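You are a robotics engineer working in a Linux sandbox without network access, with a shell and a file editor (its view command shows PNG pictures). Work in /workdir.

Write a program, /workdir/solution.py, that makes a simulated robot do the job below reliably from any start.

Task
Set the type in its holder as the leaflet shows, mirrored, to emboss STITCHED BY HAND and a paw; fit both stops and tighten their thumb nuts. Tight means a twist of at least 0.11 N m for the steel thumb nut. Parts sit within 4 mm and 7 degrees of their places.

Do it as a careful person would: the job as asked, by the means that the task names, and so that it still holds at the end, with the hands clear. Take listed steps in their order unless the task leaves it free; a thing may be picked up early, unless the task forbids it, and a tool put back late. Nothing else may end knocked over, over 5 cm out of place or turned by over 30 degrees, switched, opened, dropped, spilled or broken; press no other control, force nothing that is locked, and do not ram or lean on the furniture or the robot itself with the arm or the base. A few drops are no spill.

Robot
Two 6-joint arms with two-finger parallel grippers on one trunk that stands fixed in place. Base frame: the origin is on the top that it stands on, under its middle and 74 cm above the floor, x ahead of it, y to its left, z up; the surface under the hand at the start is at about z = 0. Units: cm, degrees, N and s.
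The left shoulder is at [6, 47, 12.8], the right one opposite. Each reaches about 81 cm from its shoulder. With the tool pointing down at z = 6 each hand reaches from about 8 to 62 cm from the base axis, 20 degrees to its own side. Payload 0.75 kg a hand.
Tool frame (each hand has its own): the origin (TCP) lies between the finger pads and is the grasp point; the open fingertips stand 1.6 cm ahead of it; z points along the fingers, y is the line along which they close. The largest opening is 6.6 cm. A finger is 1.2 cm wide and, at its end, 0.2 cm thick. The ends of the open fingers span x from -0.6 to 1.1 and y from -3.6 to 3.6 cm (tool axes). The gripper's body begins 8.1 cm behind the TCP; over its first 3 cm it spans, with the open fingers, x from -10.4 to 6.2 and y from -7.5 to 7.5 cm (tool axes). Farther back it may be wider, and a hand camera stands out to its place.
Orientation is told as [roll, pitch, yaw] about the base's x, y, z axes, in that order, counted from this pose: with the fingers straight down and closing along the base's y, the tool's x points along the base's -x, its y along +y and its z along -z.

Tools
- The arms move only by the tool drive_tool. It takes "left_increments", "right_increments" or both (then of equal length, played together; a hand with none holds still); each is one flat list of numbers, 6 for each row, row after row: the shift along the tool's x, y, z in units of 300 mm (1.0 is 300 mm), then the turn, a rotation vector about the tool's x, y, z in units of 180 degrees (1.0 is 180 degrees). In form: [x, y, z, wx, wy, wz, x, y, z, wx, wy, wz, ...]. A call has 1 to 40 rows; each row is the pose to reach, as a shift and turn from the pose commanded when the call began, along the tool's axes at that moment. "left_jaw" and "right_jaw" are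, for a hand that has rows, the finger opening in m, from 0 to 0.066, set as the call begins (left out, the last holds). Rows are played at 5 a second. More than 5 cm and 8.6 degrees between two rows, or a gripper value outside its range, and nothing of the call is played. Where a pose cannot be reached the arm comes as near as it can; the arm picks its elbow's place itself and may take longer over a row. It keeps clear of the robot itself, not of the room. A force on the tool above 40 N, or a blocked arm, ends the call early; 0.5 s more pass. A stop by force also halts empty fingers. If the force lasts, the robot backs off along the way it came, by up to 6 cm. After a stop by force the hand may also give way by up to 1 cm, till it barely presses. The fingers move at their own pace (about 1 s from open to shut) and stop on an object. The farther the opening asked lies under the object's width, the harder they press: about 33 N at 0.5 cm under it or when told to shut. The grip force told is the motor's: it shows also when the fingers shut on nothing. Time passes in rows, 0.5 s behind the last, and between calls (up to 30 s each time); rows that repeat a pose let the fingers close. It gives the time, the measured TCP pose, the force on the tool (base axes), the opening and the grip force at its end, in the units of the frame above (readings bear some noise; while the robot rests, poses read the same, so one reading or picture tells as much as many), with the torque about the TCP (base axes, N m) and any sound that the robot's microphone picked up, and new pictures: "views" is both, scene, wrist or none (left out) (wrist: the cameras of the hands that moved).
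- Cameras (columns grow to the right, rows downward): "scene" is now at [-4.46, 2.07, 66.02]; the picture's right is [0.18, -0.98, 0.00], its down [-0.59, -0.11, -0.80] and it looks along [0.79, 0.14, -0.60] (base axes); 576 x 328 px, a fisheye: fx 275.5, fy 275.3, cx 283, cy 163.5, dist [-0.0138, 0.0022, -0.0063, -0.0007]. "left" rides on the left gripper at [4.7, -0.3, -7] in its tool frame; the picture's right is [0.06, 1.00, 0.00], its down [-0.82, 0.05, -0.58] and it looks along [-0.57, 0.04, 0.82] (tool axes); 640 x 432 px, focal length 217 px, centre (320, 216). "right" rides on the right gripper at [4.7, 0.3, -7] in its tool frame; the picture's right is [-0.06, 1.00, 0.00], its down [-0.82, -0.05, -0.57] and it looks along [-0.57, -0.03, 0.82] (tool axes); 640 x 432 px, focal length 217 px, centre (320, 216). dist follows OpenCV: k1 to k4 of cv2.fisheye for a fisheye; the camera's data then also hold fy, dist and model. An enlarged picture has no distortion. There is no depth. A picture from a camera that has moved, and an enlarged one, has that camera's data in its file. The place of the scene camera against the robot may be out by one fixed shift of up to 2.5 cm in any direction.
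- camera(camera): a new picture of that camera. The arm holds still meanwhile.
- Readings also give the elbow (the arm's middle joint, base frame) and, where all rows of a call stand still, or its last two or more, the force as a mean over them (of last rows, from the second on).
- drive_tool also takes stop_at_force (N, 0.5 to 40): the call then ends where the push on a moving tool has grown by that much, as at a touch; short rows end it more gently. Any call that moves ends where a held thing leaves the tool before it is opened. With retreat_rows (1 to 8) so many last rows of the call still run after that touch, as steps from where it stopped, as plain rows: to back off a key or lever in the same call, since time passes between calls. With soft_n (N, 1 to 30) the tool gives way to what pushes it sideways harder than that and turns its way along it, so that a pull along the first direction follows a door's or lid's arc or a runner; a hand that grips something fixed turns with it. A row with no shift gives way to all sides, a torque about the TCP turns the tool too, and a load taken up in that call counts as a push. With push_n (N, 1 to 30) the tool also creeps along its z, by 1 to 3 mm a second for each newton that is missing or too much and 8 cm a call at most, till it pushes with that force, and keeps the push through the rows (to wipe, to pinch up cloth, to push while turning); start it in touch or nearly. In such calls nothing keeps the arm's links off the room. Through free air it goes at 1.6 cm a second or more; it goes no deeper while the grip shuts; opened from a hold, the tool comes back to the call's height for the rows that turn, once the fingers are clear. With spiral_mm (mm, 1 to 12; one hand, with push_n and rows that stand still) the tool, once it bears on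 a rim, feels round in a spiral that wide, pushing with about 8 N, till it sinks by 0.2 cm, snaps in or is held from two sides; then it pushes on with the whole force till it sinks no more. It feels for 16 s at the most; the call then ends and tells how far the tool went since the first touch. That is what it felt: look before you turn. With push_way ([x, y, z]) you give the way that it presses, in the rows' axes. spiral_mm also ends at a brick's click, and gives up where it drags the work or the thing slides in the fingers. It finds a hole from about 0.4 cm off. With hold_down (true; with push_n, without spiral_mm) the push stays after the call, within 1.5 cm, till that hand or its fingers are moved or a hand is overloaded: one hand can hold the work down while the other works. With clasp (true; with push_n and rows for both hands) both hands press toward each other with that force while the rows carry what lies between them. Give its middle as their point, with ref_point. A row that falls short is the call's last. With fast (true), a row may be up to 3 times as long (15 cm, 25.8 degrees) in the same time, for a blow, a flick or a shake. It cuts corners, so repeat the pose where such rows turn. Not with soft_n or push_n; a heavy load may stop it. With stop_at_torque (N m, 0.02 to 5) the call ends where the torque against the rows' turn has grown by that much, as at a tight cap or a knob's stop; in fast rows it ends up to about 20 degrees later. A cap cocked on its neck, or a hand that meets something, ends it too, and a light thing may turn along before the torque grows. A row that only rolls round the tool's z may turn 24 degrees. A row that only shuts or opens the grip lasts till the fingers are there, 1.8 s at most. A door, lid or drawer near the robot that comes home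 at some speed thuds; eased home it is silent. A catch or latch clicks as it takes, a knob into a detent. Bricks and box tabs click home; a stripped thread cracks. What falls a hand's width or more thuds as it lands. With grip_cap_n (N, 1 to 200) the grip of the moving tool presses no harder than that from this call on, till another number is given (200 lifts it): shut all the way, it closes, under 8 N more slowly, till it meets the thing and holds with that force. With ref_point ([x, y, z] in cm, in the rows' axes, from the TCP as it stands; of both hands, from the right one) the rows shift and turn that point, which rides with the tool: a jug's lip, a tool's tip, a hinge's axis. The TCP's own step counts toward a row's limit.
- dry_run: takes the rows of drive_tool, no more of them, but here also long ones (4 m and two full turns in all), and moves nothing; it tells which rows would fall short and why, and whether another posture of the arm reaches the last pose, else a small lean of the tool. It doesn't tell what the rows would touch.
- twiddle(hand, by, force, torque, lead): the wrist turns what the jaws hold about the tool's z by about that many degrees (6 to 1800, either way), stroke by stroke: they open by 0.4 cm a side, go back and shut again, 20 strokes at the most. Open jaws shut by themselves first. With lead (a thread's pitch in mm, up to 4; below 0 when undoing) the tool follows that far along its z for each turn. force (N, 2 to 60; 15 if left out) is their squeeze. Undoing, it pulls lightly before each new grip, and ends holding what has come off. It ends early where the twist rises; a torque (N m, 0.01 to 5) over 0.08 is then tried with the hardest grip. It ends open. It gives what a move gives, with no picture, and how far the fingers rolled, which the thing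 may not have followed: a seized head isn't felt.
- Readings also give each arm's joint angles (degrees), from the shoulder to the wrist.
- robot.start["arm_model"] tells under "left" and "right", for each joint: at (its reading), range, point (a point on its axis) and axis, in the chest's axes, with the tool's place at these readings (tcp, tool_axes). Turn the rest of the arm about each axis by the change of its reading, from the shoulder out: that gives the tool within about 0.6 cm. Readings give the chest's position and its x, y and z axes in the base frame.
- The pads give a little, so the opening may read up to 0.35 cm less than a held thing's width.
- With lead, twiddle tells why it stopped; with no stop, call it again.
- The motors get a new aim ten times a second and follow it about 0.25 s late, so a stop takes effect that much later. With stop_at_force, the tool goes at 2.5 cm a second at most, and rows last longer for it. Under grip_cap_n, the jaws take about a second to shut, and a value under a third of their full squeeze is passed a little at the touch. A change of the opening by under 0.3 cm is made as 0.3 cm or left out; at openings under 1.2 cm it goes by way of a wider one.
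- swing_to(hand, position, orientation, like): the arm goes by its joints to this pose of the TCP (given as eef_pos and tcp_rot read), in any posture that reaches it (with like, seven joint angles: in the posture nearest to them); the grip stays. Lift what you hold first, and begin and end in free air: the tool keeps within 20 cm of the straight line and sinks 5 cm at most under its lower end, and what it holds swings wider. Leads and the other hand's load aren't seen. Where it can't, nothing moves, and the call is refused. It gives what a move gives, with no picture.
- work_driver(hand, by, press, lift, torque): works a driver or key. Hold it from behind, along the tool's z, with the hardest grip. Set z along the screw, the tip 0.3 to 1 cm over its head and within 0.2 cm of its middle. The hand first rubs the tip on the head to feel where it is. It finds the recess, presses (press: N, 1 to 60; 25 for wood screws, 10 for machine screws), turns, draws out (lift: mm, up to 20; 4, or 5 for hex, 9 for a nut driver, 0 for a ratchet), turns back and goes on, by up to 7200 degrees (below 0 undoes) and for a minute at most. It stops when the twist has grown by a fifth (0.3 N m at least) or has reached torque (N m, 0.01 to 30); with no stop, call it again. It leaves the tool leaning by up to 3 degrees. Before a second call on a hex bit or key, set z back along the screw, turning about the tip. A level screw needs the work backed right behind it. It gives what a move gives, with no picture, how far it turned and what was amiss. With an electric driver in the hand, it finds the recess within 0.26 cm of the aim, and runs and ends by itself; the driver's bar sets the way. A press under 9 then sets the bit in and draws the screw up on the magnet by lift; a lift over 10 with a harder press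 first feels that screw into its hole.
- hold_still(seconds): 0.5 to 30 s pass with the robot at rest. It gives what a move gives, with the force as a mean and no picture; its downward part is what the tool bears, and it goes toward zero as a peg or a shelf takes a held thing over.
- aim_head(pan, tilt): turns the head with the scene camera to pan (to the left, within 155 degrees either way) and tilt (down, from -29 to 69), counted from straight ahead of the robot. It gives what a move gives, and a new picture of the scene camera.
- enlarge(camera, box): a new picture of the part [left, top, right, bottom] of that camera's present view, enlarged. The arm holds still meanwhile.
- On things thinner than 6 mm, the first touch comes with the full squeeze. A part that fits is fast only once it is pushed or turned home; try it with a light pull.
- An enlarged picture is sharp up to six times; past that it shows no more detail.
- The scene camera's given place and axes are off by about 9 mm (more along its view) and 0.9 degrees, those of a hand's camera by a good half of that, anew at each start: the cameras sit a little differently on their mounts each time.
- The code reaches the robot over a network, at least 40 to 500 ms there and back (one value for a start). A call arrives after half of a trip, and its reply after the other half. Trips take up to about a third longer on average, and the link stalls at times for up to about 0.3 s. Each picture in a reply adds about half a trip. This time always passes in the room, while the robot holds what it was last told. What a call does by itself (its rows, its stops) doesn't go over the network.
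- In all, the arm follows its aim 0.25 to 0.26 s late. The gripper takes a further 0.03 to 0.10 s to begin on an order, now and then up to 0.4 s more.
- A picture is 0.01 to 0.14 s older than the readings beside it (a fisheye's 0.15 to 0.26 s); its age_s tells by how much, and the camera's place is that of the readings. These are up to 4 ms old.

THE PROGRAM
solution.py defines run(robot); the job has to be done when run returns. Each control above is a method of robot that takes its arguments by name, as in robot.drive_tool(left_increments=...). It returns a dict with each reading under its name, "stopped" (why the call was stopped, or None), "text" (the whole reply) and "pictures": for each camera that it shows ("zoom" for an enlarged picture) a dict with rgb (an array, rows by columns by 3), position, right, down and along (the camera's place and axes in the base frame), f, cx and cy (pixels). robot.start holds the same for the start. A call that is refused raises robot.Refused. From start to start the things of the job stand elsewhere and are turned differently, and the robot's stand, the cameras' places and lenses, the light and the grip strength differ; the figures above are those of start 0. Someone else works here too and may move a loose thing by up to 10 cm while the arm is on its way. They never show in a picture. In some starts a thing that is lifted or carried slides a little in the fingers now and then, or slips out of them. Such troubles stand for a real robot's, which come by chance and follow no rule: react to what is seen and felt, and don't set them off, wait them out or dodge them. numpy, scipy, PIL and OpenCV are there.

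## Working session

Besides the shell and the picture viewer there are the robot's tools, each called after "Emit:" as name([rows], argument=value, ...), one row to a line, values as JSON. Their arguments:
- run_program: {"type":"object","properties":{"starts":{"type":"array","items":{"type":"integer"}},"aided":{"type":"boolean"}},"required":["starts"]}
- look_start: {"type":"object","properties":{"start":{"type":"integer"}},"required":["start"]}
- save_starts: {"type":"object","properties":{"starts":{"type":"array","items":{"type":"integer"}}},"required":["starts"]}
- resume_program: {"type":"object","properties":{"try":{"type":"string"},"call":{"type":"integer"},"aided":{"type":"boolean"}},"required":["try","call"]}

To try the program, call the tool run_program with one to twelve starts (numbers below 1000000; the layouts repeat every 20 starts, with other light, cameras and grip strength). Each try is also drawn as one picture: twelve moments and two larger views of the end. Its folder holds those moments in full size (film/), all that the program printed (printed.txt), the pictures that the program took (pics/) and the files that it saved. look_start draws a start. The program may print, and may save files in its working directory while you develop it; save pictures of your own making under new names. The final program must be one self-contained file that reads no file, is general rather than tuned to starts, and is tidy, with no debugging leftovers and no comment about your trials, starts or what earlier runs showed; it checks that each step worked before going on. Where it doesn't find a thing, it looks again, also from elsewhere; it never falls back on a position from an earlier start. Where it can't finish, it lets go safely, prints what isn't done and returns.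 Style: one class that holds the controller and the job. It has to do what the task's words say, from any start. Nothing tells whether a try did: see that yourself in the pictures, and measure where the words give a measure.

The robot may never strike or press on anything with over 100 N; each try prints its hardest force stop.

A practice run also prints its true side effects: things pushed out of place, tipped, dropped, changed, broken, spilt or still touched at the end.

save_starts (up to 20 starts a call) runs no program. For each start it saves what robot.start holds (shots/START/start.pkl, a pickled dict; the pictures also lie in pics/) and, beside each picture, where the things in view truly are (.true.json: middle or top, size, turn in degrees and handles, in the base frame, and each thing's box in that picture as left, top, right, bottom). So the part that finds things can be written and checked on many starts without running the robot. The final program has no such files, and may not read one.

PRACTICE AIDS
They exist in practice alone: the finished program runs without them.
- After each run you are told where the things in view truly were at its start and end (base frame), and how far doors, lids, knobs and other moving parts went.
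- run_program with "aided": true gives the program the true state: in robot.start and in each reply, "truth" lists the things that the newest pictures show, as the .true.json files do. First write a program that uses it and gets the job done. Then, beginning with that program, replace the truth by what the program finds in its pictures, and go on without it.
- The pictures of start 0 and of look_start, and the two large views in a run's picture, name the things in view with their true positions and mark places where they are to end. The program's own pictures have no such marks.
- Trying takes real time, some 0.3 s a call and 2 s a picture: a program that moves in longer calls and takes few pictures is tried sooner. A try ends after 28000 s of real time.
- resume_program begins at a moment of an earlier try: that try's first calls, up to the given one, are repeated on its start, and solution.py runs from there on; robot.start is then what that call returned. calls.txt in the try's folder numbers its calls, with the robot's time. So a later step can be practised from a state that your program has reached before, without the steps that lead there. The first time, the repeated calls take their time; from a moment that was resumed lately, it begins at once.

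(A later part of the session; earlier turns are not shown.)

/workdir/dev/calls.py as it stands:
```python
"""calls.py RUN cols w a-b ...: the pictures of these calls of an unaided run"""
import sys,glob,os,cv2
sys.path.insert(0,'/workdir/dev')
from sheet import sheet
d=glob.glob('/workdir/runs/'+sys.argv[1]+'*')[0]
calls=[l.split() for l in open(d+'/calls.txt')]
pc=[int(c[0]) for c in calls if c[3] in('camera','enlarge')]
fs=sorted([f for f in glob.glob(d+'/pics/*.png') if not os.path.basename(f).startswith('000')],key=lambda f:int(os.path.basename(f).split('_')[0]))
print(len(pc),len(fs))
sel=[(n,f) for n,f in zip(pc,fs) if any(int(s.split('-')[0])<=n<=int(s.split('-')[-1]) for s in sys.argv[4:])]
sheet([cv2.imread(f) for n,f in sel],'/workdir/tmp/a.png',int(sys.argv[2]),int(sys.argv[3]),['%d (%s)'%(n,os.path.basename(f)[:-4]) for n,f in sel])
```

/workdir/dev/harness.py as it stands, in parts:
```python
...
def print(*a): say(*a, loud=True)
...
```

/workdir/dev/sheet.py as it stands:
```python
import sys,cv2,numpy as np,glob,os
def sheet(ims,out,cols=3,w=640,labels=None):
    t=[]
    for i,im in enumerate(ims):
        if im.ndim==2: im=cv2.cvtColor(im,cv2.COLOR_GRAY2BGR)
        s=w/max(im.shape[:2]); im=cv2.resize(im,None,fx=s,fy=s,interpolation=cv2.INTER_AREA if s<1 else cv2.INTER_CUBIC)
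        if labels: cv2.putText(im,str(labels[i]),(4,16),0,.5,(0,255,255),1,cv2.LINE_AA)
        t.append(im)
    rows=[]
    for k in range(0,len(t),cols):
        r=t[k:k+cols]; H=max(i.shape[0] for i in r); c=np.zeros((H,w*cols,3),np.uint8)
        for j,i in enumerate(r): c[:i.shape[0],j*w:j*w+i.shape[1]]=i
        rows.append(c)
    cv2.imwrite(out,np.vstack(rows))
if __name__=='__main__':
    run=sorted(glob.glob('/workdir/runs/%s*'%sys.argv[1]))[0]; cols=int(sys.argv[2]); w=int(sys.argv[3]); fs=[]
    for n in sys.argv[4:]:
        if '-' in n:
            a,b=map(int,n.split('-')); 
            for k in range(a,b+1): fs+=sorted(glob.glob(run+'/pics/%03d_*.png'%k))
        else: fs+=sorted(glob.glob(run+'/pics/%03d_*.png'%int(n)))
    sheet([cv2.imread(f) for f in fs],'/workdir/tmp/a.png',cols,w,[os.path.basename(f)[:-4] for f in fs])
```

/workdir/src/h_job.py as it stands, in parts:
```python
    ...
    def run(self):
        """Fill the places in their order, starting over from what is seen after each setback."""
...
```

View /workdir/tmp/b.png

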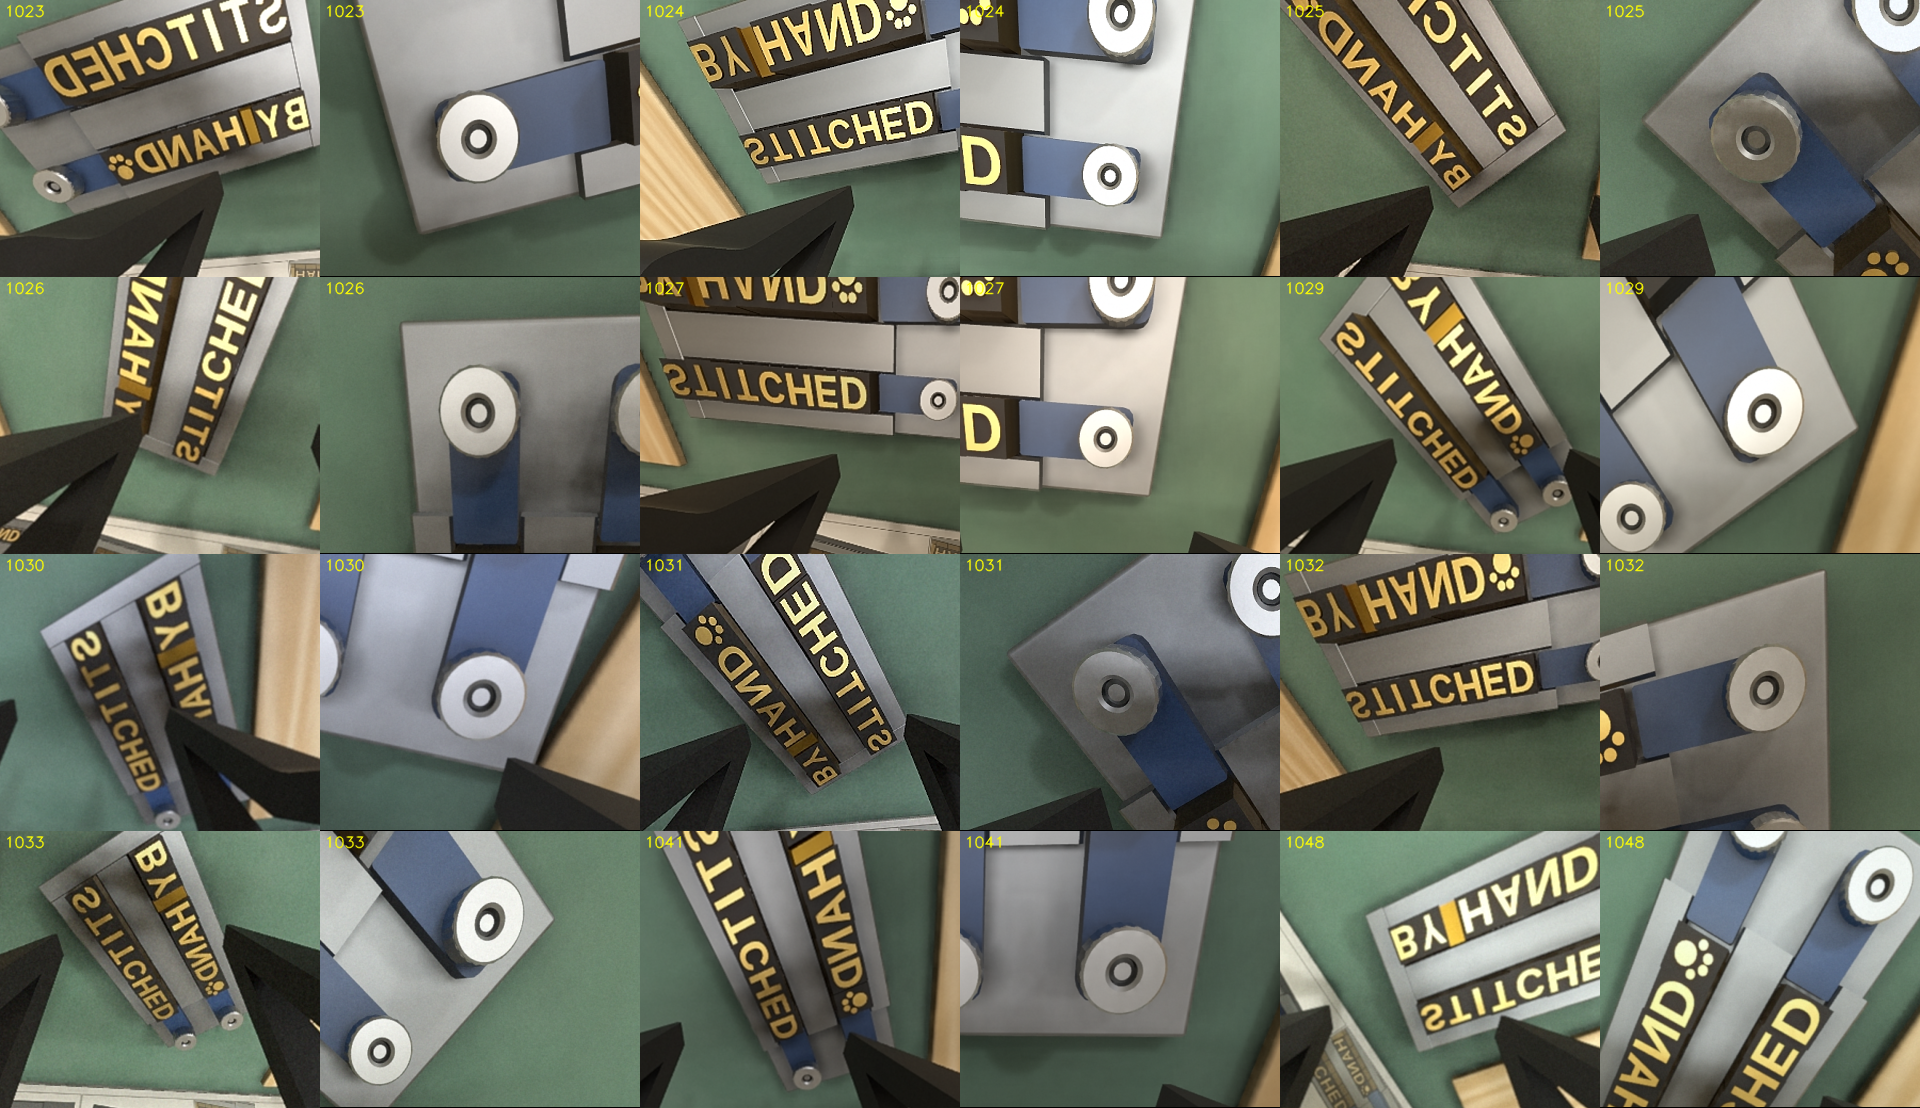

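View /workdir/tmp/a.png

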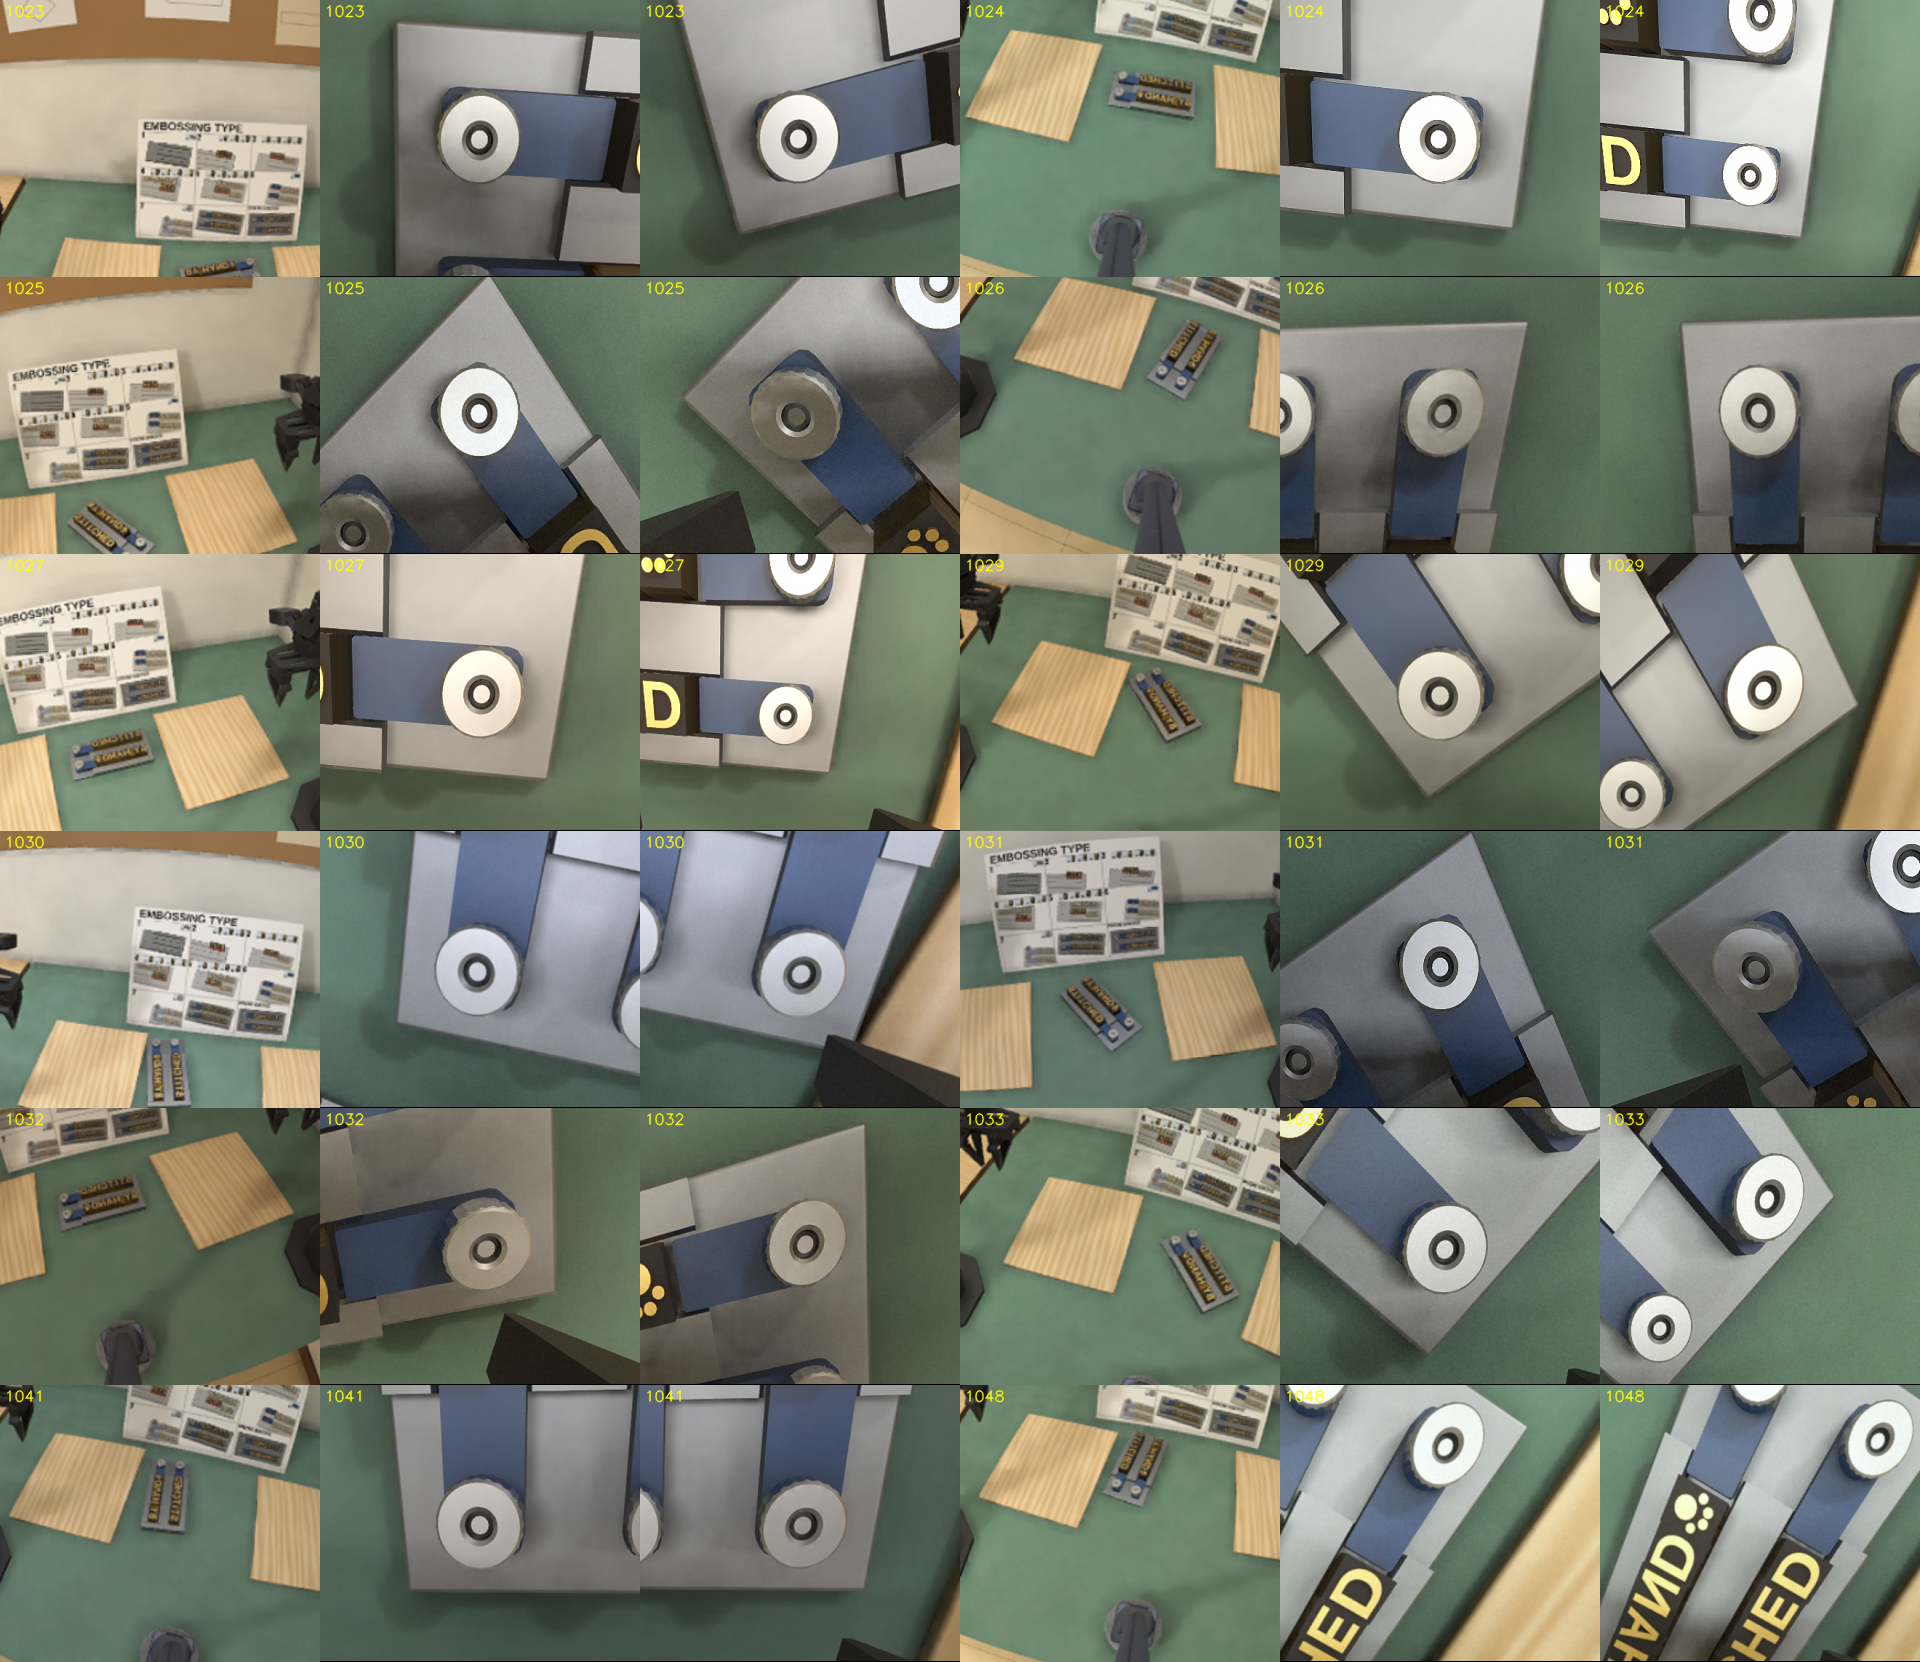

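```bash
cd /workdir && grep swing runs/028_start1048/calls.txt | tr '\n' ';'; echo; python - <<'E'
import subprocess
calls=[l.split() for l in open('/workdir/runs/028_start1048/calls.txt')]
sw=[int(c[0]) for c in calls if c[3]=='swing_to'][2:]
pics=[int(c[0]) for c in calls if c[3]=='enlarge']
sel=[]
for k in (0,2,5,6,7):
    b=[p for p in pics if p<sw[k]][-8:]
    print(sw[k],b)
    sel+=[str(p) for p in b[:1]+b[2:3]+b[-4:]]
subprocess.run(['python','dev/calls.py','028_start1048','6','300']+sel)
E
```

```text
1 2.0 s swing_to;2 4.0 s swing_to;255 384.5 s swing_to;316 497.5 s swing_to;394 633.0 s swing_to;518 808.7 s swing_to;551 854.1 s swing_to;596 913.9 s swing_to;702 1075.1 s swing_to;929 1409.3 s swing_to;1741 2472.9 s swing_to;2044 2858.3 s swing_to;
832 832
255 [229, 232, 234, 239, 241, 247, 250, 252]
394 [362, 365, 371, 374, 379, 381, 387, 391]
596 [569, 572, 574, 576, 581, 583, 589, 593]
702 [671, 676, 679, 682, 687, 689, 695, 699]
929 [898, 900, 906, 909, 914, 916, 922, 926]
```

View /workdir/tmp/a.png

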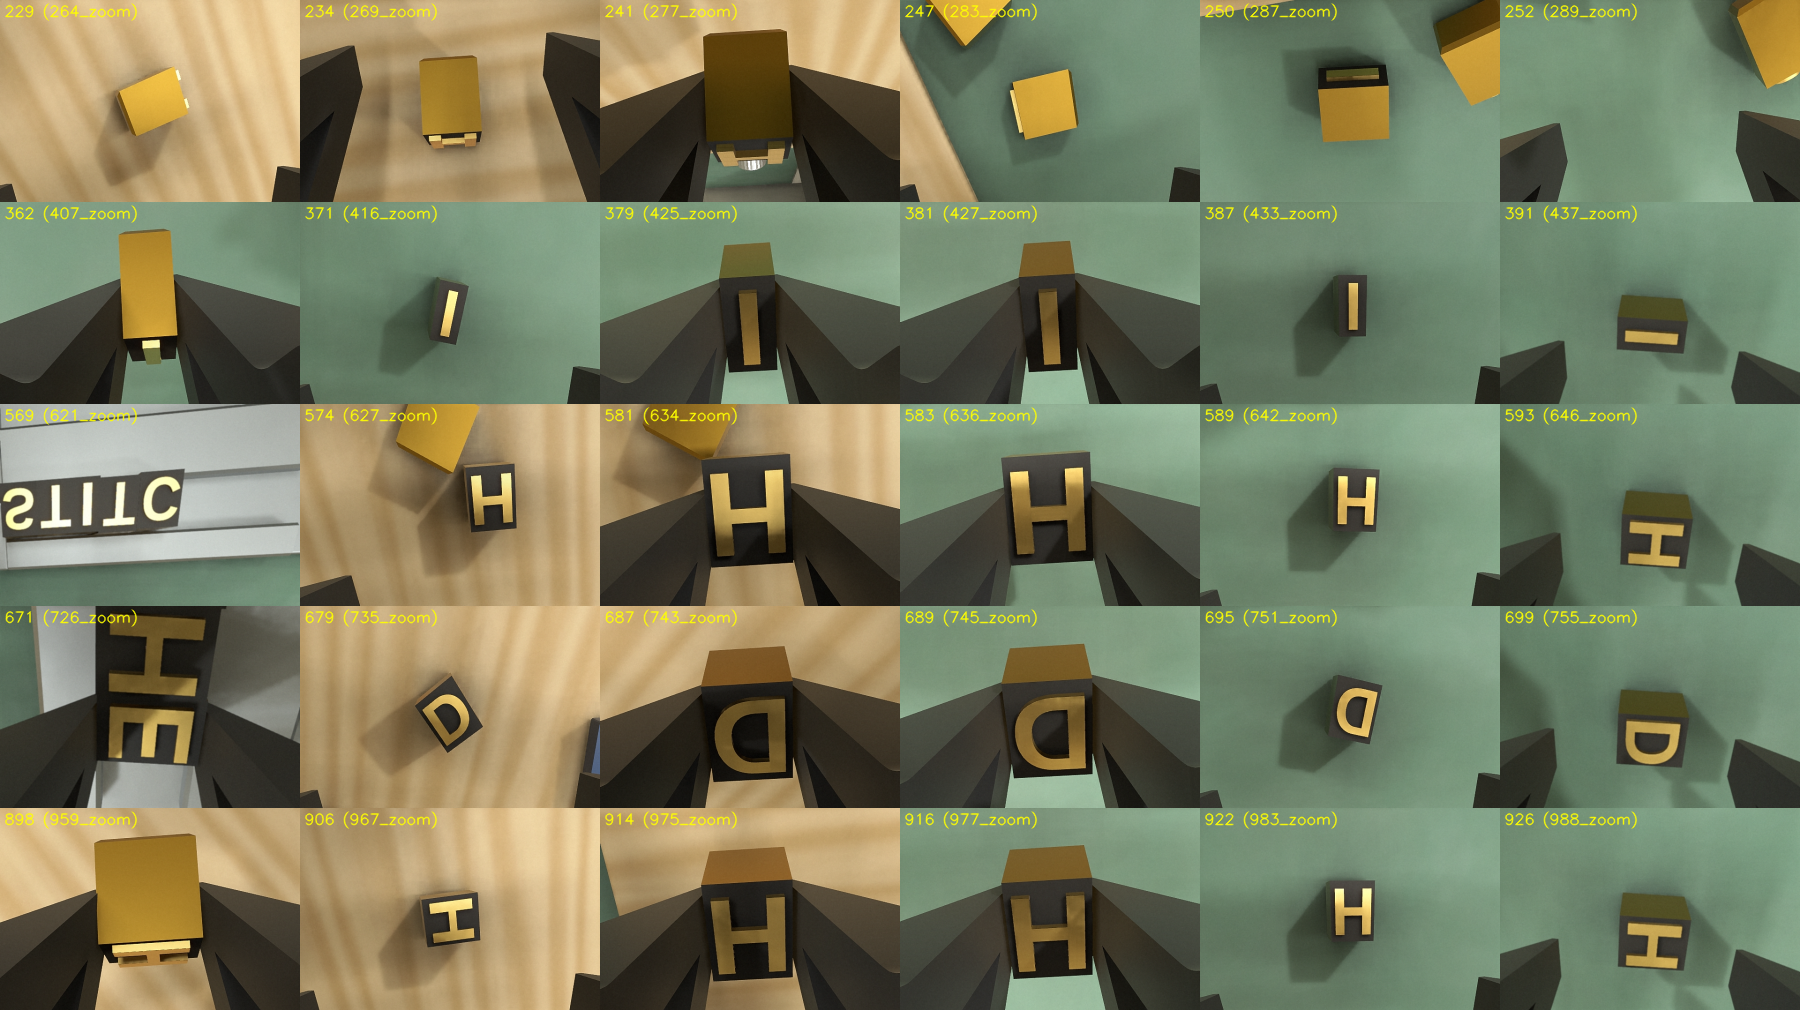

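```bash
cd /workdir && rm -rf runs/028_*/pics && cmp solution.py tmp/solution_028.py && echo same
```

```text
same
```

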